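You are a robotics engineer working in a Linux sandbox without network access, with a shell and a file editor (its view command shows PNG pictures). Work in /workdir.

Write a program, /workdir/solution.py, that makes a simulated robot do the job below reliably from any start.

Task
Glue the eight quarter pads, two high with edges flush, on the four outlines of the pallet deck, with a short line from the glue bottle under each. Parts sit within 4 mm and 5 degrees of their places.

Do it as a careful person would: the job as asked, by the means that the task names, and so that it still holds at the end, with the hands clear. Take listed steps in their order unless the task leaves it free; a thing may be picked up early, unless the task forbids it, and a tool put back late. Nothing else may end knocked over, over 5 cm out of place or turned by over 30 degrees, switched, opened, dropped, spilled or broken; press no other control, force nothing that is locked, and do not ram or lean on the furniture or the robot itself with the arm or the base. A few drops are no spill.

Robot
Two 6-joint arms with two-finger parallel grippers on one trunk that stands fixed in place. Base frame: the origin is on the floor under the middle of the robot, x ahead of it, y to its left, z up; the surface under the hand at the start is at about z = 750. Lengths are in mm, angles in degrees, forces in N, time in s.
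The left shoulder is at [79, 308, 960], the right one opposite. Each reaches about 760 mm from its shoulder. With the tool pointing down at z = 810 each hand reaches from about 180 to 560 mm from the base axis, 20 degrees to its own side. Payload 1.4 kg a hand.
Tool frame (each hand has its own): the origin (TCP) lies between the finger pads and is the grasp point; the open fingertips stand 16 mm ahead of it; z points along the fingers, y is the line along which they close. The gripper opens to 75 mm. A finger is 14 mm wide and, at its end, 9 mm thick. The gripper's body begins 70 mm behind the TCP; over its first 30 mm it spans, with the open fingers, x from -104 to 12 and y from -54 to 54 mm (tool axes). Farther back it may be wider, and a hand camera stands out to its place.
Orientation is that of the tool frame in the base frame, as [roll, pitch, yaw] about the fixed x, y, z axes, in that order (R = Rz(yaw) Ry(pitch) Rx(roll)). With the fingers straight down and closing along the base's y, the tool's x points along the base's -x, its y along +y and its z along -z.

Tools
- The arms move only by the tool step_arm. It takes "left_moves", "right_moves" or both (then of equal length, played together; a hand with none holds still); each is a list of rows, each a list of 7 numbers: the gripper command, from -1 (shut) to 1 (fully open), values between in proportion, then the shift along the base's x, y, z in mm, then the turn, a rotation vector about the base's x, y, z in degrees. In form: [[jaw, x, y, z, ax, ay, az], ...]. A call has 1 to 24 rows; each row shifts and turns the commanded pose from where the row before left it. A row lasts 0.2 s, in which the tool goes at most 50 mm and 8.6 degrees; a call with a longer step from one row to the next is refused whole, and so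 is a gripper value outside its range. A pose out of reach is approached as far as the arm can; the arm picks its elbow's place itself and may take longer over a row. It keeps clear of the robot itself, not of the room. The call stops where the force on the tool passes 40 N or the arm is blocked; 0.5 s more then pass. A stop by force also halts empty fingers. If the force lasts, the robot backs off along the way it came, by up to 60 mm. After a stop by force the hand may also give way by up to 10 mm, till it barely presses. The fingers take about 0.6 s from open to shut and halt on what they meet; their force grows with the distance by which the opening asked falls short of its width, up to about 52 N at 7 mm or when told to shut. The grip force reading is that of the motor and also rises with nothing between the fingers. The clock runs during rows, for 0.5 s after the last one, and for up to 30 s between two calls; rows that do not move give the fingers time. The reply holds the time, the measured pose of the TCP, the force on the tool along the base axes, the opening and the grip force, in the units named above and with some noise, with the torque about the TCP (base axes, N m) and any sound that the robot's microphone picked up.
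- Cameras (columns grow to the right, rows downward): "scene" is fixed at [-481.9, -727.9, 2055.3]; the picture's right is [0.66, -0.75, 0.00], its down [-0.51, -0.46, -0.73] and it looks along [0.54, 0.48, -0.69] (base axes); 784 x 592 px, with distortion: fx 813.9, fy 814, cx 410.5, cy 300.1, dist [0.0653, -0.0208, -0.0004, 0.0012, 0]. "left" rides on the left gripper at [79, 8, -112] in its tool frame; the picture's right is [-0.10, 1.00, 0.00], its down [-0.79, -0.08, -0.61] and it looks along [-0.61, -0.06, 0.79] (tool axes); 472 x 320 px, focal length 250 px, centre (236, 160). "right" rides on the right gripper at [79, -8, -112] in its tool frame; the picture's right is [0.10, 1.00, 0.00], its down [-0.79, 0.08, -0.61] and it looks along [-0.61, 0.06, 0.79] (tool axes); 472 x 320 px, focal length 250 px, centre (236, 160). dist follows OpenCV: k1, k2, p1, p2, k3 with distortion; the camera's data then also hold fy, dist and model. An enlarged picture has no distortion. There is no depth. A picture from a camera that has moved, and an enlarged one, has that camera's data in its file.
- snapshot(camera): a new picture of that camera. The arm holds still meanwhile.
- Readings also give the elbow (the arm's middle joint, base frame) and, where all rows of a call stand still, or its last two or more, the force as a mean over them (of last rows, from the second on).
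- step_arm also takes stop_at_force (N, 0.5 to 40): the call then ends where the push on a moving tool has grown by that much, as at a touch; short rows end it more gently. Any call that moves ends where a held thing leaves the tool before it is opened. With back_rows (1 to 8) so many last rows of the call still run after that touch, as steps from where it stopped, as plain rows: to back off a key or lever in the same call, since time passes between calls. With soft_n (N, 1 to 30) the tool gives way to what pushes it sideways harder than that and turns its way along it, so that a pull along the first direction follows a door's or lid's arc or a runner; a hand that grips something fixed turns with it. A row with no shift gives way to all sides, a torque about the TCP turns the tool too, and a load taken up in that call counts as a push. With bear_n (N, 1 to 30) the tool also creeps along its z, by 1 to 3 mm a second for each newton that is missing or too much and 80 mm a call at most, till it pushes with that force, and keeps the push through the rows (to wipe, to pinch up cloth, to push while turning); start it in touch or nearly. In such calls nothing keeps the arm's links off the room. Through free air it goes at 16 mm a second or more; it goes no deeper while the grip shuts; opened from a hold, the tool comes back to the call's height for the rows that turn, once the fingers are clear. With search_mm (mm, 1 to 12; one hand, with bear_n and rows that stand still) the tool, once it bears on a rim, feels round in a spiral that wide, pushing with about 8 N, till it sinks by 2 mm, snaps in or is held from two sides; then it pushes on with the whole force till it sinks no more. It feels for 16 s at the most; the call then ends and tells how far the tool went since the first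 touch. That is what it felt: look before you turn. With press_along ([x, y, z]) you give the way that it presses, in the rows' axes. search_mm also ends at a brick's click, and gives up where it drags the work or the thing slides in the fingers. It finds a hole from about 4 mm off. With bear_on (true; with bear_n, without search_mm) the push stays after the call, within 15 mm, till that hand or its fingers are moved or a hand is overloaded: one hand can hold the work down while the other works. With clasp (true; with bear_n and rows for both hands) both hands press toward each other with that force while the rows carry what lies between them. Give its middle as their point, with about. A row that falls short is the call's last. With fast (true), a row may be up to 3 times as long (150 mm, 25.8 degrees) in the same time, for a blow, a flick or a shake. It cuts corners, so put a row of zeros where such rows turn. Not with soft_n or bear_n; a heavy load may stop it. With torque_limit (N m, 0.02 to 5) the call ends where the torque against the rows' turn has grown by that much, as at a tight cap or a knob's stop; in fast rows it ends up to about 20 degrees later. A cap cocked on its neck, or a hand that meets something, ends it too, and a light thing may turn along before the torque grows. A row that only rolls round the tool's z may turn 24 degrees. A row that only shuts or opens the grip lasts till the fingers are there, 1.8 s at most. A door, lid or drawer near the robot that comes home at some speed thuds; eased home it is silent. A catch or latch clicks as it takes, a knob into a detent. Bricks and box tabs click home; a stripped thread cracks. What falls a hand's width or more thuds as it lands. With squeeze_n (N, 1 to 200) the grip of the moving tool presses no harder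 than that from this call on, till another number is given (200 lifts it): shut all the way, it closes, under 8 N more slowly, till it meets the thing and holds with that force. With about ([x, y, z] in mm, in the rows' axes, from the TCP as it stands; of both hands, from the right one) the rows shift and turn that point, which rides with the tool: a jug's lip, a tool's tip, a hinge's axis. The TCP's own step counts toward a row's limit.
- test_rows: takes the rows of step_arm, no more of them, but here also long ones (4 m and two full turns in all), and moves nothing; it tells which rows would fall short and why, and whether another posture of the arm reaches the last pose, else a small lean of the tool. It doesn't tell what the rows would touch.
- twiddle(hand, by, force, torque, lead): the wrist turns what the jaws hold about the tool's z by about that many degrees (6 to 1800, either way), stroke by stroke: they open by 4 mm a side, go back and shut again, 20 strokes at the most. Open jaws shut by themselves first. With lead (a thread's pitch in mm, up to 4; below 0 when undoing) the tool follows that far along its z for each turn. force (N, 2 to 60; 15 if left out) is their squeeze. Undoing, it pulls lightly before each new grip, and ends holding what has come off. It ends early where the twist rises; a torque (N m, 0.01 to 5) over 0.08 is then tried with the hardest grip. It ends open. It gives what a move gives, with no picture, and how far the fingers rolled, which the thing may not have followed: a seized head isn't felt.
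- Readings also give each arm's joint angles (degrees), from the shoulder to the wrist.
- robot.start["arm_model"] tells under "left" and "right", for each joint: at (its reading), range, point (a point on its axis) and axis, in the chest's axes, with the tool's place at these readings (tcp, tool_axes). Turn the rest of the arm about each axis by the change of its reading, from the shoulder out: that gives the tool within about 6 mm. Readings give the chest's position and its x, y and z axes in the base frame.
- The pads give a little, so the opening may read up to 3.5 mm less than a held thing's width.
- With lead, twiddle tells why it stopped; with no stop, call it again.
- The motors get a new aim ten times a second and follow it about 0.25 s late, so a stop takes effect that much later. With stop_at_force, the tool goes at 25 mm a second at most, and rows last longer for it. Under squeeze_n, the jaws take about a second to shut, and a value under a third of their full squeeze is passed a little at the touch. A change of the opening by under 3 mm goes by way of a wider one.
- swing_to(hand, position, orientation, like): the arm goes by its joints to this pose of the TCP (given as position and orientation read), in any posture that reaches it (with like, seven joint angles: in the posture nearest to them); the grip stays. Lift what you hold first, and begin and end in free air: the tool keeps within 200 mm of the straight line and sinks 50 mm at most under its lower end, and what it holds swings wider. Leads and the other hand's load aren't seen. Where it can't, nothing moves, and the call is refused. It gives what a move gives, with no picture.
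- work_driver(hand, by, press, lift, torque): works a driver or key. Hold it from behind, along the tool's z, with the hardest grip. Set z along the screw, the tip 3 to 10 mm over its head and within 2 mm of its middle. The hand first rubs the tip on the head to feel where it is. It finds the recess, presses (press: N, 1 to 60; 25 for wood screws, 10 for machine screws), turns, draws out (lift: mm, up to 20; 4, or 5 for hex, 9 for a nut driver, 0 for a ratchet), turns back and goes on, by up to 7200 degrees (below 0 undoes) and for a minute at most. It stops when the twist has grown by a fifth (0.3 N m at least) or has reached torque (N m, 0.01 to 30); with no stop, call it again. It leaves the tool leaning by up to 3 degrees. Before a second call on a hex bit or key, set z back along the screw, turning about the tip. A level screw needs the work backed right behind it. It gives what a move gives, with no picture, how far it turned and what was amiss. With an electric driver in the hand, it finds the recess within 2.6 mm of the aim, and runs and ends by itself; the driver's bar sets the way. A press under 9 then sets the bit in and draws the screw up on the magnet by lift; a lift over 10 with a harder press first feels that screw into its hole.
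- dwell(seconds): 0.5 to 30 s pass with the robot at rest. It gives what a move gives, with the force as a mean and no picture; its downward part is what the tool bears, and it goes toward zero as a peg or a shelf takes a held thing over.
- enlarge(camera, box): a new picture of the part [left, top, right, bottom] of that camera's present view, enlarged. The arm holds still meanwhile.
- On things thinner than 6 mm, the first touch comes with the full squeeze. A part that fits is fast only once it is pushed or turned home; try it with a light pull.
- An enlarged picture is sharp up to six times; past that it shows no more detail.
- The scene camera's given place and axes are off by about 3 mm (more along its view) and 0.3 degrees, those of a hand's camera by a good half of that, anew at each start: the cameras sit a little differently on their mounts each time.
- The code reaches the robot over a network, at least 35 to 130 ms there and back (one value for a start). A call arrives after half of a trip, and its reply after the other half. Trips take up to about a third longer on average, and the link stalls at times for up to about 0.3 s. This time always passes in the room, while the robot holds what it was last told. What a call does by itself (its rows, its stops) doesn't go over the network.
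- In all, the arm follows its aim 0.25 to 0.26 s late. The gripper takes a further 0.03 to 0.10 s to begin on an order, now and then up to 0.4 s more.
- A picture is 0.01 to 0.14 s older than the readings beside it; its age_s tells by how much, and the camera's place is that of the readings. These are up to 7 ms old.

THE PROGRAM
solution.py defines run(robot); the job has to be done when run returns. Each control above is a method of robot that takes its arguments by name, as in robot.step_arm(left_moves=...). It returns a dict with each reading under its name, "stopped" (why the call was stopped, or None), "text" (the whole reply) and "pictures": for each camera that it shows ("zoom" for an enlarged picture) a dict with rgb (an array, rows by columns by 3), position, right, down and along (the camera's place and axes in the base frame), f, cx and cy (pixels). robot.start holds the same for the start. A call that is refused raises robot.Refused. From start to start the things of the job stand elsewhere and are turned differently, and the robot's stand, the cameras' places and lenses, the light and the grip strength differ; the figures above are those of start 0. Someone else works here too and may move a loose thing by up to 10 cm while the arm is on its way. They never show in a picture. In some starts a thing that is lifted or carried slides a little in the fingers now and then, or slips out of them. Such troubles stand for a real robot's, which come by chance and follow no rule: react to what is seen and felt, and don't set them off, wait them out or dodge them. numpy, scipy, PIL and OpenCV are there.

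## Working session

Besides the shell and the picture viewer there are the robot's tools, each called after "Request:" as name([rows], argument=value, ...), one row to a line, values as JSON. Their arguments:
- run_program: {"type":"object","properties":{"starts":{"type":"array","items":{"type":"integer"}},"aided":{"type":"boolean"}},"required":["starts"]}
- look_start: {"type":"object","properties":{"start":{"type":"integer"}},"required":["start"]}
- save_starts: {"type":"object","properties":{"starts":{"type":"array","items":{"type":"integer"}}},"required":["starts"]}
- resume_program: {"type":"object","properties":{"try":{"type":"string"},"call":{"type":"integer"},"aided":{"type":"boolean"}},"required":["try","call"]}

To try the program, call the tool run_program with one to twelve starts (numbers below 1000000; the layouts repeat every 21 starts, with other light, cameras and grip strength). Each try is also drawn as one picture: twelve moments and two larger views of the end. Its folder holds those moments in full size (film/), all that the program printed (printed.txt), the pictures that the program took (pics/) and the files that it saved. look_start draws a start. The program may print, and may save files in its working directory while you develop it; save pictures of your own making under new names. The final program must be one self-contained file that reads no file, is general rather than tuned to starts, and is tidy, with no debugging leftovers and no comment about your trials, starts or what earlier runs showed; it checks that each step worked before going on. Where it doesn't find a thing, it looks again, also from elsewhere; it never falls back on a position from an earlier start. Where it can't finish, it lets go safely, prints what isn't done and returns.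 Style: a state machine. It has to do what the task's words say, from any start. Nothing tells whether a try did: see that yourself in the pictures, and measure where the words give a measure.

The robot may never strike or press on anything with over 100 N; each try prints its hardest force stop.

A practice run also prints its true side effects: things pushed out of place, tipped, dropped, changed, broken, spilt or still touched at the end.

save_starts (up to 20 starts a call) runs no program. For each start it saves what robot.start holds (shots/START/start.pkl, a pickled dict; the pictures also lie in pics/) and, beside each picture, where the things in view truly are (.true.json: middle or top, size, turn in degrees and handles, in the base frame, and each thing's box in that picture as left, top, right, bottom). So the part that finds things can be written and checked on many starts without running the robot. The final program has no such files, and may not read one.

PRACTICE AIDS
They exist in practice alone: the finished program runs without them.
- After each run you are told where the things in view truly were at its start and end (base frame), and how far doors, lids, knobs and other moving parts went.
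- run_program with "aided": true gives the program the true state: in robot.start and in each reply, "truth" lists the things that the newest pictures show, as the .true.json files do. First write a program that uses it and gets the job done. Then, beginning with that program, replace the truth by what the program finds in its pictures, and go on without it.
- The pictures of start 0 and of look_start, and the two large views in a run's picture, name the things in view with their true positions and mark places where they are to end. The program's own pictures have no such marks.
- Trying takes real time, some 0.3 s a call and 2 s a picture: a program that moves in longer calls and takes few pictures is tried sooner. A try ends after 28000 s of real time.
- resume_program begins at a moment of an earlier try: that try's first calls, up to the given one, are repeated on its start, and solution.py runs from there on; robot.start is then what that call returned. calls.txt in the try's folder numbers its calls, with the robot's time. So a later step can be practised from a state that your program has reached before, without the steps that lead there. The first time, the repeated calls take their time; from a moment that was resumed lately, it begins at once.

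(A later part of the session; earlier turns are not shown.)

```bash
cd /workdir; cat src/30_arm*
```

```text
# ------------------------------------------------------------------------------------------ arms

OPEN = 75.0
SHOULDER = np.eye(6)[1]
ROW_GRAIN = np.repeat([0.1, 0.01], 3)      # the robot rounds the numbers of a row to these
# A thing to hold: balls that cover it and its weight's middle (in its own frame), and how to grip it.
Load = namedtuple("Load", "balls weight middle width squeeze")
LOADS = {
    "pad": Load(np.array([(x, y, 0, 15) for x in (-38, -13, 13, 38) for y in (-14, 14)]), 0.2, (0, 0, 0), 53.0, 30.0),
    "bottle": Load(np.array([(0, 0, 9, 9), (0, 0, 24, 16), *[(0, 0, z, 23) for z in range(45, 126, 20)]]),
                   1.7, (0, 0, 80), 42.0, 200.0),
    "deck": Load(np.zeros((0, 4)), 2.2, (0, 0, 0), 53.0, 45.0),
}
Sighting = namedtuple("Sighting", "arm reading rising deck doubt")   # the deck in the camera's frame


class Arm:
    """One arm. The poses given to it and by it are true ones, as far as it is calibrated."""

    # Its errors: the joints' zeros, their sag and their play, the camera's mount, the arm's stand.
    USUAL = np.r_[[0] * 6, 0, 0.04, 0, 0.1, 0.2, 0, 0.12, [0.05] * 5, [0] * 12]
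    DOUBT = np.r_[1.0, 1.0, 1.0, 2.5, 1.5, 2.5, 0.01, 0.04, 0.04, 0.3, 0.3, 0.01, [0.05] * 6,
                  [2.0] * 3, [0.2] * 3, 4.0, 4.0, 2.0, 0.6, 0.6, 0.01]

    def __init__(self, robot, hand):
        self.robot, self.hand = robot, hand
        self.side = 1 if hand == "left" else -1
        self.motors = self.chain = Chain(self.side)
        self.errors = self.USUAL.copy()
        self.reply = robot.start
        self.aim = self.read_pose()
        self.mount = inv(self.aim) @ camera_pose(robot.start["pictures"][hand])
        self.adrift = False                  # whether the robot has changed that aim by itself
        self.lead = np.zeros(6)              # what the joints' aims need beyond their friction
        self.rising = np.zeros(6, int)       # the way each joint went last
        self.slack = np.zeros(6)             # how much of its friction each joint's aim has taken up
        self.jaw = OPEN
        self.holding = None                  # a key of LOADS
        self.in_hand = None                  # its pose in the tool frame
        self.taken_from = None               # its pose before it was lifted
        self.mishaps = []                    # the poses at which something went wrong
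        self.rest = self.motors.stand @ turn(Z, 60.0 * self.side) @ shift(250.0, 0.0, 60.0) @ pointing(20.0)

    # -- readings

    def read_pose(self):
        pose = shift(*self.reply[f"{self.hand}_position"])
        pose[:3, :3] = Rotation.from_euler("xyz", self.reply[f"{self.hand}_orientation"], degrees=True).as_matrix()
        return pose

    def deviation(self, reading, rising, errors):
        """What to add to the motors' readings to get the true joint angles."""
        return errors[:6] + errors[6:12] * self.motors.weight_moments(reading) - errors[12:18] * (2 * rising - 1)

    def tool_and_camera(self, reading, rising, errors):
        tool = Chain(self.side, errors[24:]).forward(reading + self.deviation(reading, rising, errors))
        return tool, tool @ self.mount @ twist(errors[18:24])

    @property
    def q(self):
        reading = self.motors.inverse(self.read_pose())
        return reading + self.deviation(reading, self.rising, self.errors)

    @property
    def pose(self):
        return self.chain.forward(self.q)

    @property
    def limits(self):
        return JOINT_RANGE + self.errors[:6]

    @property
    def opening(self):
        return self.reply[f"{self.hand}_gripper_width"]

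    @property
    def borne(self):
        """The upward force on the tool."""
        return self.reply[f"{self.hand}_force"][Z]

    def look(self):
        picture = self.robot.snapshot(camera=self.hand)["pictures"][self.hand]
        reading = self.motors.inverse(self.read_pose())
        tool, camera = self.tool_and_camera(reading, self.rising, self.errors)
        body = shape_of(block(np.eye(4), (-104, 14), (-54, 54), (-100, -66)))
        fingers = [apply(tool, finger(sign, self.opening)) for sign in (-1, 1)]
        view = View(picture, camera, [apply(tool, body), shape_of(SHELF)], fingers)
        view.reading, view.tool = reading, tool
        return view

    def effort(self, poses, opening, solids):
        """A cost for each pose that grows near the joints' limits and the solids; inf where it can't be."""
        q = self.chain.inverse(poses)
        margin = np.minimum(q - self.limits[0], self.limits[1] - q).min(-1)
        cost = np.full(margin.shape, np.inf)
        within = margin > 3
        if within.any():
            q = q[within]
            room = self.chain.clearance(q, opening, solids)
            near = (poses[within][:, X, 3] < 320) & (room > 0)
            room[near] = np.minimum(room[near], self.motors.guard_gap(q[near] - self.errors[:6], min(opening, 56)))
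            strain = 30 * np.exp(-margin[within] / 7) + 40 * np.exp((JOINT_RANGE[0, 2] - q[:, 2]) / 12)
            cost[within] = np.where(room > 0, 25 * np.exp(-np.abs(room) / 5) + strain, np.inf)
        return cost + 30 * likeness(poses, self.mishaps)

    # -- motion

    def send(self, steps, **options):
        """Play the steps; long ones are split into rows."""
        parts = np.maximum(norm(steps[:, :3], axis=1) / 49, norm(steps[:, 3:], axis=1) / 8.4).astype(int) + 1
        gone = np.round(np.cumsum(np.repeat(steps / parts[:, None], parts, 0), 0) / ROW_GRAIN)
        rows = [[2 * self.jaw / OPEN - 1, *row] for row in (np.diff(gone, axis=0, prepend=0) * ROW_GRAIN).tolist()]
        while rows:
            try:
                self.reply = self.robot.step_arm(**{f"{self.hand}_moves": rows[:24]}, **options)
            except self.robot.Refused as refusal:
                raise Trouble(f"a move was refused: {refusal}") from None
            if self.reply["stopped"]:
                self.aim, self.adrift = self.read_pose(), True
                raise Trouble(f"the {self.hand} arm was stopped: {self.reply['stopped']}")
            short = re.search(r"out of reach.*?row (\d+).*?short by ([\d.]+) mm and ([\d.]+)", self.reply["text"])
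            played = int(short[1]) if short else 24      # a row that falls short is a call's last
            for row in rows[:played]:
                self.move_aim(row[1:])
            if short:
                self.take_back(float(short[2]), float(short[3]))
            rows = rows[played:]

    def move_aim(self, step):
        turned = twist([0, 0, 0, *step[3:]]) @ self.aim
        turned[:3, 3] = self.aim[:3, 3] + step[:3]
        self.aim = turned

    def take_back(self, millimetres, degrees):
        """Where a row falls short by so much, the robot puts its aim back to what it can reach."""
        reached = self.motors.forward(self.motors.inverse(self.read_pose()) + self.slack + self.lead)
        step = step_between(self.aim, reached).reshape(2, 3)
        self.move_aim((step * np.minimum(1, np.c_[[millimetres, degrees]] / (norm(step, axis=1, keepdims=True) + 1e-9))).ravel())
        if millimetres > 12 or degrees > 8:
            raise Trouble(f"a pose is out of the {self.hand} arm's reach")

    def aim_at(self, angles):
        """Take the motors' aims through these joint angles, and give the arm time to get there."""
        poses = np.concatenate([self.aim[None], self.motors.forward(np.clip(angles, *JOINT_RANGE))])
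        self.send(np.vstack([step_between(poses[:-1], poses[1:]), np.zeros((1, 6))]))

    def paced(self, path, speed):
        """Joint angles along a path, one set for each row: `speed` mm a row, eased at both ends."""
        poses = self.chain.forward(path)
        steps = step_between(poses[:-1], poses[1:])
        turns = np.maximum(norm(steps[:, 3:], axis=1), np.abs(np.diff(path, axis=0)).max(1))
        cost = np.maximum(norm(steps[:, :3], axis=1) / speed, turns / min(7.5, speed / 4))
        gone = np.r_[0, np.cumsum(cost + 1e-9)]
        rows = np.arange(int(gone[-1]) + (3 if gone[-1] > 1 else 2))
        shares = np.cumsum(np.minimum(1, np.minimum((rows + 1) / 1.8, (len(rows) - rows) / 2.8)))
        return np.stack([np.interp(shares / shares[-1] * gone[-1], gone, joint) for joint in path.T], -1)

    def follow(self, path, speed, push=None, at=(0, 0, 0), free=False):
        """Go along a path of joint angles, with the aims led ahead by what friction and load take.
        `push` is the force to exert at the point `at` of the tool frame, where the move touches.
        A wide miss at the end of a `free` path means that the robot has held its aim back unsaid."""
        rows, last = self.paced(path, speed), self.q
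        rising = []
        for q in rows:
            moves = np.abs(q - last) > 0.03
            self.rising = np.where(moves, q > last, self.rising)
            last = np.where(moves, q, last)
            rising.append(self.rising)
        rising = np.array(rising)
        aims = rows - self.deviation(rows - self.errors[:6], rising, self.errors) + (2 * rising - 1) * JOINT_FRICTION
        if self.holding:
            load = LOADS[self.holding]
            aims += self.chain.give(rows, (0, 0, load.weight), apply(self.in_hand, [load.middle])[0])
        if push is not None:
            aims += self.chain.give(rows, push, at)
        self.slack = (2 * self.rising - 1) * JOINT_FRICTION
        self.aim_at(aims + self.lead)
        miss = rows[-1] - self.q
        if push is None and (self.adrift or free and np.abs(miss + self.lead).max() > 2):
            self.aim, self.adrift = self.motors.forward(aims[-1] + self.lead - miss), False
        elif push is None:
            self.lead = np.clip(self.lead + 0.7 * np.clip(miss, -0.8, 0.8), -1.6, 1.6)

    def line(self, *goals, speed=20.0, **contact):
        """Move the tool straight to one pose after the other."""
        shares = np.linspace(0, 1, 16)[:, None]
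        poses = [a @ twist(shares * untwist(inv(a) @ b)) for a, b in zip((self.pose, *goals), goals)]
        self.follow(np.clip(self.chain.inverse(np.concatenate(poses)), *self.limits), speed, **contact)

    def settle(self, goal, within):
        """Make up for what the last move fell short of its goal."""
        for _ in range(3):
            if norm(step_between(self.pose, goal)[:3]) > within:
                self.line(goal, speed=8.0)
        if apart(self.pose, goal) > 9:
            raise Trouble(f"the {self.hand} hand doesn't get to its place")

    def approach(self, goal):
        """Stop with the fingertips just above what they are to grip."""
        self.line(raised(goal, 32.0))
        self.settle(raised(goal, 32.0), 2.0)

    def descend(self, goal):
        """Bring the open fingers straight down round it."""
        self.line(goal, speed=10.0)
        if self.pose[Z, 3] > goal[Z, 3] + 8:
            raise Trouble("the fingers don't get down")
        self.settle(goal, 3.0)

    def dip(self, height):
        """The turn of the shoulder that lowers the tool by so much."""
        return np.degrees(height / (apart(self.pose, self.chain.stand) - 20))

    def above(self, goal, height):
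        """The pose from which the shoulder alone lowers the tool to the goal."""
        return self.chain.forward(self.chain.inverse(goal) - self.dip(height) * SHOULDER)

    def nudge(self, turns, share, steps=1):
        """Turn joints a little, taking up that share of their friction. A joint that is to stand
        still has its aim put in the middle of its friction, so that it doesn't creep."""
        slack = np.where(turns * self.slack > 0, self.slack, share * np.sign(turns) * JOINT_FRICTION)
        start = self.motors.inverse(self.aim) + slack - self.slack
        self.rising, self.slack = np.where(turns, turns > 0, self.rising), slack
        self.aim_at(start + np.linspace(1 / steps, 1, steps)[:, None] * turns)

    def trims(self, goal):
        """The turns of the shoulder and of the wrist that lead to a goal close by, and the wrist's share of the way."""
        joints, needs = np.eye(6)[[1, 3, 4, 5]], [X, Y, Z, 5]
        effects = step_between(self.pose[None], self.chain.forward(self.q + 0.01 * joints))[:, needs] / 0.01
        turns = np.linalg.solve(effects.T, step_between(self.pose, goal)[needs])
        return turns[0], turns[1:] @ joints[1:], norm(turns[1:] @ effects[1:])

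    def line_up(self, goal, height, within):
        """Stop so high above a goal close by, where the shoulder alone would lower the tool to it."""
        for attempt in range(8):
            drop, wrist, miss = self.trims(goal)
            drop -= self.dip(height)
            drop *= abs(drop) > self.dip(0.4 * height)
            if miss < within + 0.08 * attempt and not drop and not self.slack[[0, 2]].any():
                break
            if self.borne > 14:
                raise Trouble("the hand bears on something")
            wrist *= np.abs(wrist) > [0, 0, 0, 0.08, 0.12, 0.45]
            self.nudge(0.75 * wrist + 0.8 * drop * SHOULDER, 0.7)

    def touch_down(self, goal):
        """Lower the tool by the shoulder alone, till it is at the goal or gets no lower."""
        for _ in range(3):
            drop = self.trims(goal)[0]
            self.nudge((max(drop, 0.0) + self.dip(1.5)) * SHOULDER, 1.0, 2)
            if not self.dip(0.7) < self.trims(goal)[0] < drop - self.dip(0.4) and self.trims(goal)[0] < self.dip(2.5):
                break

    def lift_off(self, height):
        """Raise the tool so far from where it is, by the shoulder alone, however hard it bears down."""
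        strain = self.motors.inverse(self.aim) - self.motors.inverse(self.read_pose()) - self.slack - self.lead
        self.nudge(-(self.dip(height) + max(strain @ SHOULDER, 0.0)) * SHOULDER, 1.0)

    def press(self, force):
        """Bear straight down on what the tool touches."""
        self.aim_at(self.motors.inverse(self.aim) + self.chain.give(self.q[None], (0, 0, -force), (0, 0, 0)))

    def travel(self, goal, solids, speed=45.0):
        """Go to a pose by the lowest way that clears the solids."""
        start, end = self.q, np.clip(self.chain.inverse(goal), *self.limits)
        u = np.linspace(0, 1, 61)
        across = self.chain.forward(start + np.clip((u[:, None] - 0.12) / 0.76, 0, 1) * (end - start))
        arch = np.clip(np.minimum(u, 1 - u) / 0.22, 0, 1)
        least_lack, way, balls = np.inf, None, None
        if self.holding:
            balls = LOADS[self.holding].balls
            balls = np.c_[apply(self.in_hand, balls[:, :3]), balls[:, 3]]
        for height in (0, 25, 50, 80, 120, 170, 230):
            path = np.clip(self.chain.inverse(raised(across, height * arch)), *self.limits)
            room = self.chain.clearance(path, max(self.jaw, self.opening), solids, balls)
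            lack = (np.minimum(14, np.minimum(room[0] + 80 * u, room[-1] + 80 * (1 - u)) - 1) - room).max()
            if lack < least_lack - 1:
                least_lack, way = lack, path
            if lack <= 0:
                break
        if least_lack > 12:
            raise Trouble(f"no free way for the {self.hand} arm")
        self.follow(way, speed, free=True)
        if np.abs(self.q - way[-1]).max() > 2:
            self.line(goal)

    def grip(self, opening, squeeze=25.0):
        self.jaw = opening
        self.send(np.zeros((2, 6)), squeeze_n=squeeze)

    def take_hold(self, thing, pose, slack=2.5):
        """Shut the fingers on a thing, which is at that pose."""
        self.grip(0.0, LOADS[thing].squeeze)
        if not -5 < self.opening - LOADS[thing].width < slack:
            raise Trouble(f"the fingers shut to {self.opening:.0f} mm, not on the {thing}")
        self.holding, self.in_hand, self.taken_from = thing, inv(self.pose) @ pose, pose

    def centre_hold(self):
        """Take the held pad to lie midway between the fingers, and square to them."""
        across = self.in_hand[:3, Y]
        square = twist([0, 0, 0, *np.degrees(np.cross(across, [0, np.sign(across[Y]), 0]))]) @ self.in_hand
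        self.in_hand = shift(y=-square[Y, 3]) @ square

    def look_at_hold(self):
        view = self.look()
        if self.opening < 35:
            raise Trouble(f"the {self.holding} has left the fingers")
        return view

    def tool_for(self, pose):
        """The tool's pose that puts the held thing at that pose."""
        return pose @ inv(self.in_hand)

    def let_go(self, opening):
        if self.borne > 10:
            self.lift_off(0.0)
        self.holding = self.in_hand = None
        self.grip(opening)
        if self.opening < opening - 6:
            raise Trouble("the fingers don't open")

    def wait(self, seconds):
        self.reply = self.robot.dwell(seconds=float(np.clip(seconds, 0.5, 30)))


def calibrate(arms, sightings, deck):
    """Fit the arms' errors and the deck's pose to sightings of the deck; returns that pose."""
    arms = [arm for arm in arms if any(sighting.arm is arm for sighting in sightings)]
    floor = np.diag([0.5, 0.5, 0.4, 0.08, 0.08, 0.08]) ** 2

    def unpack(x):
        return deck @ flat(x[0], x[1], 0.0, x[2]), x[3:].reshape(len(arms), -1)

    def residuals(x):
        pose, scores = unpack(x)
        parts = [x[3:]]
        for arm, score in zip(arms, scores):
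            readings, rising, seen, doubt = map(np.array, zip(*[s[1:] for s in sightings if s.arm is arm]))
            _, cameras = arm.tool_and_camera(readings, rising, Arm.USUAL + score * Arm.DOUBT)
            error = untwist(inv(cameras @ seen) @ pose)
            error = np.linalg.solve(np.linalg.cholesky(doubt + floor), error[..., None]).ravel()
            parts.append(error / (1 + (error / 6) ** 2) ** 0.25)
        return np.concatenate(parts)

    start = np.r_[0, 0, 0, np.ravel([(arm.errors - Arm.USUAL) / Arm.DOUBT for arm in arms])]
    deck, scores = unpack(least_squares(residuals, start, ftol=1e-4).x)
    for arm, score in zip(arms, scores):
        arm.errors = Arm.USUAL + score * Arm.DOUBT
        arm.chain = Chain(arm.side, arm.errors[24:])
    return deck
```

```bash
cd /workdir; cat src/40_plan*
```

```text
# ------------------------------------------------------------------------------- the bench, plans

PICK_HOVER, LAY_HOVER, BOTTLE_HOVER, GLUE_HOVER = 55.0, 45.0, 75.0, 22.0
BOTTLE_STANDOFF = 60.0
CAREFUL = 24.0           # a cost up to which a pick is a sure thing
LINE = 60.0              # the length of a line of glue
MOST_STROKES = 6         # for one pad
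HOOK_DEPTH = 14.0        # how far below its top a fingertip hooks a pad
LONGEST_HAUL = 58.0      # how far one end of the deck may be drawn out; its middle goes less than 5 cm
NEAR_EDGE = shift(0.0, -DECK[Y], -2 * DECK[Z])     # in the deck's frame
DRAG = 0.5               # the share of a pressing fingertip's way that a pad follows
LOOK_TILTS = (-15, 0, 15, 30)     # with the first, the camera looks almost straight down
ENDS = turn(Z, np.array([0.0, 180.0]))     # a pad can be taken from either end

# Doubts about the deck's pose: from anywhere, from over a spot, and from near where it was last seen.
LOST = (6.0, 6.0, 3.0, 1.0, 1.0, 2.0)
ROUGH = (2.0, 2.0, 1.2, 0.25, 0.25, 0.4)
LEVEL = (1.5, 1.5, 0.3, 0.08, 0.08, 0.2)
KNOWN = (0.5, 0.8, 0.12, 0.04, 0.04, 0.12)

# Ways to hold a pad: the tool's poses in the pad's frame, a cost for each, and the opening to use.
Grips = namedtuple("Grips", "poses costs opening")


def laying_grips():
    """Square grips near the pad's middle, with which it can be laid exactly."""
    tilt, back = combinations((0, -10, -20, 10, 20, 28, 35), (0, -20, 12, 24))
    costs = 0.3 * np.abs(tilt) + 0.012 * tilt ** 2 + 0.015 * back ** 2 + 20 * (back < 0)
    return Grips(shift(-back, 0.0, 6.0) @ pointing(tilt), costs, 68.0)


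def fetching_grips():
    """Grips that only bring a pad nearer. For more reach they may be slanted, askew or at its very end."""
    tilt, back, roll, yaw = combinations((-20, 0, 15, 28, 36, 42, 47, 51), (-20, 0, 12, 24, 34, 42), (0, -9, 9, -15, 15), (0, -16, 16))
    poses = turn(Z, yaw) @ turn(X, roll) @ pointing(tilt)
    lowest = apply(poses, np.vstack([finger(sign, 70.0)[:4] for sign in (-1, 1)]))[..., Z].min(1)
    z = 5 - PAD[Z] - lowest - np.abs(roll) / 4 + 0.8 * np.maximum(tilt - 42, 0) * (roll == 0)
    y = (8 * poses[:, X, Z] * poses[:, X, Y] + (2.5 - z) * poses[:, Z, Y]) / poses[:, Y, Y]
    poses = shift(-back, y, z) @ poses
    bite = PAD[X] - np.abs(apply(poses, [(0, -28, 9), (0, 28, 9)])[..., X]).max(1)
    costs = 0.1 * np.abs(tilt) + 0.02 * np.maximum(tilt - 35, 0) ** 2 + 0.6 * np.abs(roll) + np.abs(yaw)
    keep = (bite > 10) & (roll * yaw >= 0) & ((yaw == 0) | (tilt > 20))
    return Grips(poses[keep], (costs + 40 * np.exp(-bite / 10))[keep], OPEN)


LAYING, FETCHING = laying_grips(), fetching_grips()


@dataclass(eq=False)
class Loose:
    """A pad on the bench."""
    pose: np.ndarray
    seen_from: float     # the distance at which its pose was measured
    hits: int = 1
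    tried: tuple = ()    # the tool's poses in the attempts on it that failed

    def reluctance(self, tools):
        """A cost for doing again what has failed."""
        return 10.0 * len(self.tried) + 25 * likeness(tools, self.tried)


@dataclass(eq=False)
class Spot:
    """An outline and what stands on it; poses are in the deck's frame."""
    place: np.ndarray
    pads: list
    glued_at: float = -np.inf
    drawn_at: float = None
    strokes: int = 0
    white: float = 0.0   # the area of glue seen on it

    def add(self, pad):
        self.pads.append(pad)
        self.glued_at, self.strokes, self.white = -np.inf, 0, 0

    def surface(self, layer=None):
        return raised(self.place, 2 * PAD[Z] * (len(self.pads) if layer is None else layer))


# A pad's move: `grip` is the tool in the pad's frame; it goes to `spot`, or else to `goal` on the bench.
Move = namedtuple("Move", "cost arm pad start grip goal spot")
Pull = namedtuple("Pull", "cost arm pad start end force way length")
Gluing = namedtuple("Gluing", "cost arm grip take strokes")      # strokes: spot, start, end
Haul = namedtuple("Haul", "cost arm spot grip goal")             # grip: the tool in the deck's frame


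def overlap(pad, other):
    return distance(apply(pad, [(-24, 0, 0), (0, 0, 0), (24, 0, 0)]), [Solid(other, PAD)]).min() < 12


def nearer_end(pad, like):
    """A pad's pose, taken from the end that makes it most like another."""
    return pad @ ENDS[int(pad[:3, X] @ like[:3, X] < 0)]


def shelf_gap(deck, spot):
    """The room between the robot's shelf and the stack that is to stand on a spot."""
    return distance(apply(deck @ spot.surface(2), rim(PAD, 1.0)[0]), [SHELF]).min(-1)


def propped(deck, slope, rise=0.0):
    """The deck sloping up from its near edge, which is on the jig's floor or so far above it."""
    return levelled(deck @ NEAR_EDGE, DECK_TOP - 2 * DECK[Z] + rise) @ turn(X, slope) @ inv(NEAR_EDGE)


def ground(top):
    return block(np.eye(4), (-1000, 1500), (-1500, 1500), (0, top))


def grip_efforts(arm, pads, grips, hover, solids):
    """The effort for each pad pose, end and grip, at the pad and above it."""
    tools = pads[..., None, None, :, :] @ ENDS[:, None] @ grips.poses
    cost = arm.effort(tools, grips.opening, solids)
    fine = np.isfinite(cost)
    cost[fine] = np.maximum(cost[fine], arm.effort(raised(tools[fine], hover), grips.opening, solids))
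    return cost


def some(grips, which):
    return Grips(grips.poses[which], grips.costs[which], grips.opening)


def fingertip_strokes(pad, way, arm):
    """Tool poses from which the shut fingers can draw a pad along `way`, hooked behind one of its
    sides or else pressing on its top; for each, how far it can take the pad and how askew it acts."""
    lean, tilt, spin = combinations((0, -12, 12, -26, 26), (0, 20, 33, 42, 49, 55, 60, 65), (0, -70, 70, -88, 88, -105, 105))
    turned = turn(Z, heading(pad[:3, 3] - arm.chain.stand[:3, 3]) + lean) @ pointing(tilt) @ turn(Z, spin)
    sections = np.vstack([finger(sign, 0.0)[:12] for sign in (-1, 1)]).reshape(2, 3, 4, 3)
    points = apply(turned, np.linspace(sections[:, :-1], sections[:, 1:], 9).reshape(-1, 3))
    lowest, every = points[np.arange(len(points)), points[..., Z].argmin(1)], np.arange(len(points))
    local = way @ pad[:3, :3]
    sides = [*[(x, y * PAD[Y], 0, y) for x in (-38, -18, 0, 18, 38) for y in (-1, 1)], (-PAD[X], 0, -1, 0), (PAD[X], 0, 1, 0)]
    for x, y, *normal in [*sides, *product((-34, -12, 12, 34), (-15, 0, 15), [0], [0])]:
        contact, outward = apply(pad, [(x, y, PAD[Z])])[0], pad[:3, :2] @ normal
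        if outward @ way < -0.6:
            below = points[..., Z] < lowest[:, None, Z] + HOOK_DEPTH + 2
            places = contact + 5 * outward - points[every, np.where(below, points @ outward, np.inf).argmin(1)]
            places[:, Z] = contact[Z] - HOOK_DEPTH - lowest[:, Z]
            askew = 0.15 * abs(x * local[Y] - y * local[X]) + 25 * (1 + outward @ way)
            yield shift(*places.T) @ turned, np.inf, askew + 0.08 * tilt
        elif not outward.any():
            ahead = ((PAD[:2] - [x, y] * np.sign(local[:2])) / (np.abs(local[:2]) + 1e-6)).min()
            yield shift(*(contact - lowest).T) @ turned, (ahead - 20) / (1 / DRAG - 1), 12 + 0.08 * tilt


class Bench:
    """What is known of the things, and the plans that follow from it."""

    def __init__(self, deck, arms):
        self.deck, self.arms = deck, arms
        self.frame = levelled(deck, TABLE)
        self.spots = [Spot(shift(x, y), []) for x, y in OUTLINES]
        self.loose = []
        self.bottle = None
        self.card_end = 55.0
        self.daring = CAREFUL     # the most that a pick may cost

    @property
    def bearer(self):
        """The arm that holds the bottle, if any."""
        return next((arm for arm in self.arms if arm.holding == "bottle"), None)

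    # -- what stands in the way

    def surroundings(self):
        """The robot's shelf and what lines the work top: racks left, stock right, the card behind."""
        far = [x for x, y, _ in apply(inv(self.frame), [pad.pose[:3, 3] for pad in self.sure_pads()] or np.zeros((0, 3)))
               if x > -50 and y > 250]
        self.card_end = min([self.card_end, *[x - 90 for x in far]])
        return [SHELF,
                block(self.frame, (-1000, -435), (-130, 150), (0, 110)),
                block(self.frame, (-1000, -450), (105, 200), (0, 138)),
                block(self.frame, (485, 1200), (-60, 700), (0, 180)),
                block(self.frame @ shift(y=266.0) @ turn(X, -20.0), (-1000, self.card_end), (0, 200), (0, 290))]

    def jig(self):
        """The jig with the deck in it."""
        corners = np.vstack([apply(inv(self.frame) @ self.deck, rim(DECK, 300.0)[0]), (-160, -114, -3), (160, 114, 0)])
        return block(self.frame, *np.array([corners.min(0), corners.max(0)]).T - [[0], [0], [2]])

    def stacks(self, layers=0, but=None):
        heights = [(spot, max(len(spot.pads), layers)) for spot in self.spots if spot is not but]
        return [Solid(self.deck @ raised(spot.place, n * PAD[Z]), PAD * [1, 1, n]) for spot, n in heights if n]

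    def holder(self, with_bottle=True):
        if self.bottle is None:
            return []
        solids = [column(self.bottle, 30, TABLE, HOLDER_RIM), Solid(levelled(self.bottle, TABLE), np.array([0, 0, 8.0]), 46)]
        return solids + [column(self.bottle, BOTTLE_RADIUS, TABLE, HOLDER_FLOOR + BOTTLE_LENGTH)] * with_bottle

    def standing_bottle(self):
        return self.holder(not self.bearer)[2:]

    def solids(self, but=None, layers=0, with_bottle=True):
        return (self.surroundings() + self.holder(with_bottle) + self.stacks(layers, but)
                + [Solid(pad.pose, PAD) for pad in self.loose if pad is not but])

    def airways(self):
        """The solids for a journey, which keeps above the loose pads wherever they may lie."""
        top = HOLDER_FLOOR + BOTTLE_LENGTH if self.bottle is None else TABLE + 2 * PAD[Z] + 5
        return self.surroundings() + self.holder(not self.bearer) + self.stacks() + [ground(top)]

    def supports(self):
        """What a falling pad can come to rest on."""
        return [ground(TABLE), block(self.frame, (-165, 165), (-120, 120), (0, 8)),
                block(self.deck, *np.c_[-DECK, DECK][:2], (-40, 0)), *self.solids()[len(self.surroundings()):]]

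    # -- where the pads are

    def note(self, view, hidden=()):
        """Bring the loose pads up to date with a picture."""
        hidden = [*hidden, *[shape_of(solid) for solid in self.stacks() + self.standing_bottle()]]
        fresh = [pose for pose in find_pads(view, self.frame, self.deck, hidden) if self.on_top(pose, 0.0)]
        mask, cardboard = view.without(hidden), view.cardboard()
        for pad in list(self.loose):
            span = norm(pad.pose[:3, 3] - view.eye) ** 2 / (view.eye[Z] - TABLE)
            match = [k for k, pose in enumerate(fresh) if overlap(pose, pad.pose)]
            top = apply(pad.pose, np.c_[combinations((-38, 0, 38), (-16, 16)).T, [PAD[Z]] * 6])
            if match:
                pose = fresh.pop(match[0])
                pad.hits += 1
                if span < pad.seen_from or span < 500:
                    pad.pose, pad.seen_from = pose, span
            elif span < 900 and view.shows(top, mask).all() and view.sample(cardboard, view.pixels(top)).mean() < 0:
                self.loose.remove(pad)
        self.loose += [Loose(pose, norm(pose[:3, 3] - view.eye) ** 2 / (view.eye[Z] - TABLE)) for pose in fresh]

    def sight(self, view, spot, deck, hidden=(), doubts=(ROUGH,)):
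        """The deck near a guess, as a picture shows it round a spot; None if the picture is at odds with that.
        Of the doubts, a wider one has to fit clearly better."""
        fits = [self.track_deck(view, spot.place, deck, hidden, doubt) for doubt in doubts]
        fit = fits[np.argmax([fit.found * (1 - 0.03 * k) - 2 * k for k, fit in enumerate(fits)])]
        return fit.pose if fit.found >= 0.45 * fit.shown - 5 else None

    def find_deck_again(self, view, guesses, doubt):
        """Take the deck to be where it fits a picture best; returns whether it does fit."""
        fits, before = [], self.deck
        for self.deck in guesses:
            fits.append(self.track_deck(view, np.eye(4), self.deck, (), doubt))
        fit = max(fits, key=lambda fit: fit.found)
        fits = fit.found >= max(60, 0.55 * fit.shown)
        self.deck = fit.pose if fits else before
        return fits

    def track_deck(self, view, place, deck, hidden, doubt):
        """Fit the deck by its edges, its outlines and the pads laid so far; `doubt` holds at a place on it."""
        def model(frame):
            groups = by_contrast(view, frame, flat_edges(view, frame, apply(local, points), normals, None, masks[0]))
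            for other in self.spots:
                if other.pads:
                    edges = top_edges(view, frame, local @ other.pads[-1], masks[len(other.pads)])
                    groups += [by_contrast(view, frame, edges)[0], foot_edges(view, frame, local @ other.place, beside)]
                else:
                    groups.append(outline_edges(view, frame, local @ other.place, masks[0]))
            return groups

        local, (points, normals) = inv(place), rim(DECK, 5.0, 5.0)
        masks = [self.clear_above(view, layer, hidden) for layer in range(3)]
        laid = [shape_of(Solid(self.deck @ pad, PAD - 0.7)) for other in self.spots for pad in other.pads]
        beside = view.without(laid, masks[2], margin=0)
        fit = track(view, deck @ place, model, doubt, (8, 5, 3, 2, 2))
        return fit._replace(pose=fit.pose @ local)

    def clear_above(self, view, layer, hidden=()):
        """The part of a picture in which nothing stands before so many layers of pads."""
        taller = [Solid(self.deck @ pad, PAD + 0.5) for spot in self.spots for pad in spot.pads[layer:]]
        return view.without([*hidden, *map(shape_of, taller + self.standing_bottle())])

    def on_top(self, poses, margin):
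        local = (inv(self.frame) @ poses)[..., :2, 3]
        low, high = np.array(BENCH).T
        return ((local > low + margin) & (local < high - margin)).all(-1)

    def sure_pads(self):
        return [pad for pad in self.loose if pad.hits > 1 or pad.seen_from < 350]

    def openings(self):
        """The places still to be filled, as spot and layer, the lower layer first."""
        return [(spot, layer) for layer in (0, 1) for spot in self.spots if len(spot.pads) <= layer]

    # -- plans for the pads

    def lay_costs(self, spot, layer):
        """For each arm, end and laying grip."""
        pad = self.deck @ raised(spot.surface(layer), PAD[Z])
        solids = self.solids(but=spot) + [stack._replace(radius=8.0) for stack in self.stacks(layer + 1, spot)]
        costs = np.array([grip_efforts(arm, pad, LAYING, LAY_HOVER, solids) for arm in self.arms]) + LAYING.costs
        return costs + (np.inf if shelf_gap(self.deck, spot) < 0 else 0)

    def pick_efforts(self, poses, but, layers, grips, bearer=None):
        """For each arm, pose of the pad, end and grip, while `bearer` holds the bottle out of the way."""
< truncated lines 293-299 >
...d, layers, grips, bearer) + extra
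        costs += 25 * likeness(pad.pose @ ENDS[:, None] @ grips.poses, pad.tried)
        return np.where(costs < self.daring, costs + 10 * len(pad.tried), np.inf)

    def fetch_costs(self, pad, bearer=None):
        return self.pick_costs(pad, 0, FETCHING, FETCHING.costs, bearer)

    def matches(self):
        """The best moves that take pads straight to the places still to be filled: one list entry
        for each opening, None where no pad is handy."""
        openings, pads = self.openings(), self.sure_pads()
        picks = {layer: [self.pick_costs(pad, layer + 1, LAYING) for pad in pads] for layer in {layer for _, layer in openings}}
        table = []
        for spot, layer in openings:
            lay = self.lay_costs(spot, layer)
            table.append([])
            for pad, pick in zip(pads, picks[layer]):
                total = pick.min(1) + lay.min(1)
                a, g = np.unravel_index(total.argmin(), total.shape)
                goal = raised(spot.surface(layer), PAD[Z]) @ ENDS[lay[a, :, g].argmin()]
                start = pad.pose @ ENDS[pick[a, :, g].argmin()]
                table[-1].append(Move(total[a, g], self.arms[a], pad, start, LAYING.poses[g], goal, spot))
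        costs = [[min(move.cost, 2e4 / (1 + layer)) for move in row] for row, (_, layer) in zip(table, openings)]
        moves = [None] * len(openings)
        for row, col in zip(*linear_sum_assignment(np.reshape(costs, (len(openings), len(pads))))):
            if np.isfinite(table[row][col].cost):
                moves[row] = table[row][col]
        return moves

    def free_places(self, but=None):
        """Poses on the bench with room for a pad and for the fingers round it."""
        x, y, yaw = combinations(*[np.arange(low + 25, high, 25.0) for low, high in BENCH], (0, 45, 90, 135))
        places = self.frame @ flat(x, y, PAD[Z], yaw)
        edge = apply(places, rim(PAD, 25.0)[0] - [0, 0, 10])
        free = distance(edge, self.solids(but=but) + [self.jig()]).min(1) > 24
        return places[free & (apply(inv(self.frame), edge)[..., Y].min(1) > BENCH[Y][0])]

    def prospects(self, places, pad, spot, layer):
        """For each place on the bench, the cost of getting a pad from there to the spot: straight
        or, if no arm that can lay it there can get at it now, by one more fetch."""
        lays = self.lay_costs(spot, layer).min(1)
        best = np.unique(np.argsort(lays)[:, :3 if self.daring == CAREFUL else 8])
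        picks = self.pick_efforts(places, pad, layer + 1, some(LAYING, best)).min(2)
        costs = np.where(picks < 0.6 * self.daring, picks + lays[:, None, best], np.inf).min((0, 2))
        able = np.isfinite(lays.min(1))
        if self.daring > CAREFUL and self.fetch_costs(pad)[able].min() > 2 * CAREFUL:
            plain = some(FETCHING, FETCHING.costs < 12)
            picks = (self.pick_efforts(places, pad, 0, plain) + plain.costs)[able].min((0, 2, 3))
            costs = np.minimum(costs, np.where(picks < 1.5 * CAREFUL, picks + 70, np.inf))
        return costs

    def fetch(self, pad, spot, bearer):
        """The best move of a pad to a place on the bench from which it can go on to the spot."""
        picks = self.fetch_costs(pad, bearer)
        if not np.isfinite(picks.min()):
            return None
        places = self.free_places(pad)
        onward = self.prospects(places, pad, spot, len(spot.pads))
        places, onward = places[np.isfinite(onward)], onward[np.isfinite(onward)]
        moves, solids = [], self.solids(but=pad) + [self.jig()]
        for arm, pick in zip(self.arms, picks):
            for g in np.argsort(pick.min(0))[:8]:
                if np.isfinite(pick[:, g].min()) and len(places):
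                    total = grip_efforts(arm, places, some(FETCHING, [g]), PICK_HOVER, solids)[..., 0]
                    total += (3 * pick[:, g].min() + onward + 0.02 * apart(places, pad.pose))[:, None]
                    k, end = np.unravel_index(total.argmin(), total.shape)
                    start = pad.pose @ ENDS[pick[:, g].argmin()]
                    moves.append(Move(total[k, end], arm, pad, start, FETCHING.poses[g], places[k] @ ENDS[end], None))
        return cheapest(moves)

    def awkwardness(self, poses, pad, bearer):
        """How hard a pad would be to fetch in each of these poses."""
        costs = self.pick_efforts(poses, pad, 0, FETCHING, bearer) + FETCHING.costs
        return np.minimum(costs.min((0, 2, 3)), 100.0)

    def pull(self, pad, bearer):
        """The best stroke that draws a pad along, on a straight way to where it is easier to fetch."""
        solids = self.solids(but=pad, with_bottle=not bearer) + [self.jig()]
        arms = [arm for arm in self.arms if arm is not bearer]
        ways, lengths = turn(Z, np.arange(0, 360, 20.0))[:, :3, X], np.array([0, 15, 30, 50, 70, 95, 125, 160.0])
        poses = shift(*np.moveaxis(lengths[:, None, None] * ways, -1, 0)) @ pad.pose
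        gaps = distance(apply(poses, rim(PAD, 15.0)[0] - [0, 0, 10]), solids).min(-1)
        free = np.logical_and.accumulate((gaps >= np.minimum(12, gaps[0] - 1)) & self.on_top(poses, 25.0))
        free &= np.any([apart(poses, arm.chain.stand) < apart(pad.pose, arm.chain.stand) - 1 for arm in arms], 0)
        gains = np.zeros(free.shape)
        gains[free] = self.awkwardness(pad.pose[None], pad, bearer) - self.awkwardness(poses[free], pad, bearer)
        gains += 10 * len(pad.tried) * free - 0.1 * lengths[:, None]
        pulls = []
        for n in np.argsort(-gains.max(0)):
            if gains[:, n].max() > 5 and len({tuple(pull.way) for pull in pulls}) < 3:
                pulls += self.strokes(arms, pad, ways[n], lengths[gains[:, n].argmax()], gains[:, n].max(), solids)
        return cheapest(pulls)

    @staticmethod
    def strokes(arms, pad, way, length, gain, solids):
        """The strokes that take a pad so far along a way, or a part of it."""
        pulls, solids = [], solids + [ground(TABLE - 4)]
        for arm in arms:
            for starts, most, askew in fingertip_strokes(pad.pose, way, arm):
                efforts = arm.effort(starts, 0.0, solids + [Solid(pad.pose, PAD - 9)])
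                fine = np.flatnonzero(np.isfinite(efforts))
                starts, efforts, askew = starts[fine], efforts[fine], askew[fine]
                efforts = np.maximum(efforts, arm.effort(raised(starts, 30.0), 0.0, solids))
                for part in np.unique(np.minimum([18, 40, 65, 90], min(length, most))) if len(fine) and most > 8 else ():
                    ends = shift(*way * (part + 10 if np.isinf(most) else part / DRAG)) @ starts
                    efforts = np.maximum(efforts, arm.effort(ends, 0.0, solids))
                    cost = efforts + askew + pad.reluctance(starts) - gain - 15 * part / length
                    k = cost.argmin()
                    if np.isfinite(cost[k]):
                        pulls.append(Pull(cost[k], arm, pad, starts[k], ends[k], 2.0 * np.isfinite(most), way, part))
        return pulls

    def next_task(self, wet):
        """What to do next, given the spots with wet glue: a Move, a Pull, a Gluing, a Haul or nothing."""
        for self.daring, layers in ((CAREFUL, 1), (np.inf, 1), (CAREFUL, 2), (np.inf, 2)):
            moves = dict(zip(self.openings(), self.matches()))
            next_up = {spot: move for (spot, layer), move in moves.items()
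                       if layer == len(spot.pads) and (move or np.isfinite(self.lay_costs(spot, layer).min()))}
            ready = [next_up[spot] for spot in wet if next_up.get(spot)]
            due = {spot: move for spot, move in next_up.items() if len(spot.pads) < layers} or next_up
            lacking = [spot for spot in due if not due[spot]]
            promised = [move.pad for move in moves.values() if move]
            idle = [pad for pad in self.sure_pads() if pad not in promised and len(pad.tried) < 6]
            shielded = [pad for pad in idle if self.bottle is not None and apart(pad.pose, self.bottle) < 175]
            if self.bearer:
                task = self.preparation(lacking, shielded, self.bearer)
            elif ready:
                task = ready[0]
            else:
                task = self.preparation(lacking, idle)
                task = self.clearing(lacking, shielded, task) or task or self.gluing([spot for spot in due if due[spot]])
            if task:
                return task
        return None if self.bearer else self.haul()

    def preparation(self, spots, pads, bearer=None):
        """A move or a pull that makes one of the pads handy for one of the spots."""
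        for spot in spots:
            move = cheapest([self.fetch(pad, spot, bearer) for pad in pads])
            if move:
                return move
        return cheapest([self.pull(pad, bearer) for pad in pads if spots and np.isinf(self.fetch_costs(pad, bearer).min())])

    def clearing(self, spots, pads, otherwise):
        """A way to lift the bottle out, if that lets the other arm get at a pad which it could hardly move else."""
        if isinstance(otherwise, Move) or (otherwise and (otherwise.pad not in pads or otherwise.length > 25)):
            return None
        pads = [pad for pad in pads if self.fetch_costs(pad).min() > 50]
        tasks = [(self.preparation(spots, pads, arm), arm) for arm in self.arms]
        return cheapest(plan._replace(cost=plan.cost + 3 * task.cost * isinstance(task, Pull))
                        for task, arm in tasks if task for plan in self.bottle_plans([arm], []))

    def putting_aside(self, arm, grip):
        """The best place on the bench for the pad that an arm holds."""
        places = self.free_places()
        cost = grip_efforts(arm, places, Grips(grip[None], None, OPEN), PICK_HOVER, self.solids() + [self.jig()])[..., 0]
        cost += 0.05 * apart(places, arm.pose)[:, None]
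        k, end = np.unravel_index(cost.argmin(), cost.shape)
        return cheapest([Move(cost[k, end], arm, None, None, grip, places[k] @ ENDS[end], None)])

    def rescue(self, pad):
        """The best move of a pad that has fallen to that pose, to a free place on the bench."""
        moves, solids = [], self.solids(with_bottle=not self.bearer) + [self.jig(), ground(TABLE - 3)]
        for arm in [arm for arm in self.arms if arm is not self.bearer]:
            costs = grip_efforts(arm, pad, FETCHING, PICK_HOVER, solids) + FETCHING.costs
            end, g = np.unravel_index(costs.argmin(), costs.shape)
            move = self.putting_aside(arm, FETCHING.poses[g])
            moves.append(move and move._replace(cost=costs.min(), start=pad @ ENDS[end]))
        return cheapest(moves)

    # -- plans for the deck, where the robot's shelf hangs over an outline

    def deck_at(self, length, end):
        """The deck with one end (-1 or 1) drawn so far away from the robot, and the other half as far."""
        way = flat(0.0, 0.75 * length, 0.0, end * np.degrees(length / (4 * DECK[X])))
        return propped(self.frame @ NEAR_EDGE @ way @ inv(NEAR_EDGE), PROPPED)

    def haul(self):
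        """The best way to draw the deck clear of the shelf, with one of its far stacks for a handle."""
        covered = min((spot for spot, _ in self.openings()), key=lambda spot: shelf_gap(self.deck, spot))
        if shelf_gap(self.deck, covered) > 2:
            return None
        goals = [self.deck_at(length, np.sign(covered.place[X, 3])) for length in np.linspace(20, LONGEST_HAUL, 9)]
        goal, hauls = next((goal for goal in goals if shelf_gap(goal, covered) > 18), goals[-1]), []
        for arm, spot in product(self.arms, [spot for spot in self.spots if spot.pads and spot.place[Y, 3] > 0]):
            pads = np.array([self.deck, goal]) @ spot.pads[-1]
            grips = spot.pads[-1] @ ENDS[:, None] @ LAYING.poses
            cost = grip_efforts(arm, pads, LAYING, PICK_HOVER, self.solids(but=spot)).max(0)
            cost += LAYING.costs + 0.5 * np.abs(grips[..., X, 3])
            hauls.append(Haul(cost.min(), arm, spot, grips.reshape(-1, 4, 4)[cost.argmin()], goal))
        return cheapest(hauls)

    # -- plans for the glue

    def gluing(self, spots):
        """The best way to take the bottle and draw a line on as many of these spots as one grip allows."""
        if self.bottle is None:
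            return None
        spots = [spot for spot in spots if spot.strokes < MOST_STROKES]
        return cheapest(plan for plan in self.bottle_plans(self.arms, spots) if plan.strokes)

    def bottle_plans(self, arms, spots):
        headings = turn(Z, np.arange(0, 360, 10.0))
        solids = self.solids(with_bottle=False)
        for arm, tilt in product(arms, (30, 40, 50, 60)):
            grip = shift(z=BOTTLE_GRIP) @ pointing(tilt)

            def best_heading(tips, standoffs=0.0):
                tools = tips[:, None] @ headings @ grip @ shift(z=standoffs)
                twisted = np.abs(arm.chain.inverse(tools[0])[:, 4:] - [90, 0]) @ [0.3, 0.1]
                cost = arm.effort(tools, OPEN, solids).max(0) + twisted
                return cost.min(), headings[cost.argmin()]

            tip = shift(*self.bottle[:3, 3])
            cost, facing = best_heading(raised(tip, np.array([0, BOTTLE_HOVER, 0])), [[0], [0], [-BOTTLE_STANDOFF]])
            strokes = []
            for spot in spots:
                lane = (0, 10, -10)[spot.strokes % 3]
                ends = self.deck @ spot.surface() @ shift(np.array([-LINE, LINE]) / 2, lane)
                ends = shift(*ends[np.argsort(-apart(ends, arm.chain.stand)), :3, 3].T)
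                pressed = raised(np.linspace(*ends, 7), -8.0)
                effort, way = best_heading(np.concatenate([ends, raised(ends, GLUE_HOVER), pressed]))
                cost += min(effort, 1000)
                if np.isfinite(effort):
                    strokes.append((spot, *(ends @ way)))
            yield Gluing(cost + 0.5 * abs(tilt - 42), arm, grip, tip @ facing, strokes)

    # -- places to look from

    def viewpoints(self, arm, target, spans, tilts=LOOK_TILTS):
        """Tool poses that put a point in the free part of the picture, their joint angles and effort."""
        bearing, tilt, span = combinations(np.arange(0, 360, 15), tilts, spans)
        poses = flat(*target[:3, 3], bearing) @ pointing(tilt) @ shift(0.42 * span - 79, 0.0, 112 - 0.91 * span)
        cost = arm.effort(raised(poses, -15.0), OPEN, self.airways()) + arm.effort(poses, OPEN, self.airways())
        sight = np.linspace(target[:3, 3] + [0, 0, 35], apply(poses, [(79, 0, -112)])[:, 0], 12)
        keep = (cost < 40) & (distance(sight, [SHELF] + self.standing_bottle()).min(0) > 10)
        return poses[keep], arm.chain.inverse(poses[keep]), (cost + 0.1 * span + 0.3 * np.abs(tilt))[keep]


def cheapest(plans):
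    return min((plan for plan in plans if plan and np.isfinite(plan.cost)), key=lambda plan: plan.cost, default=None)
```

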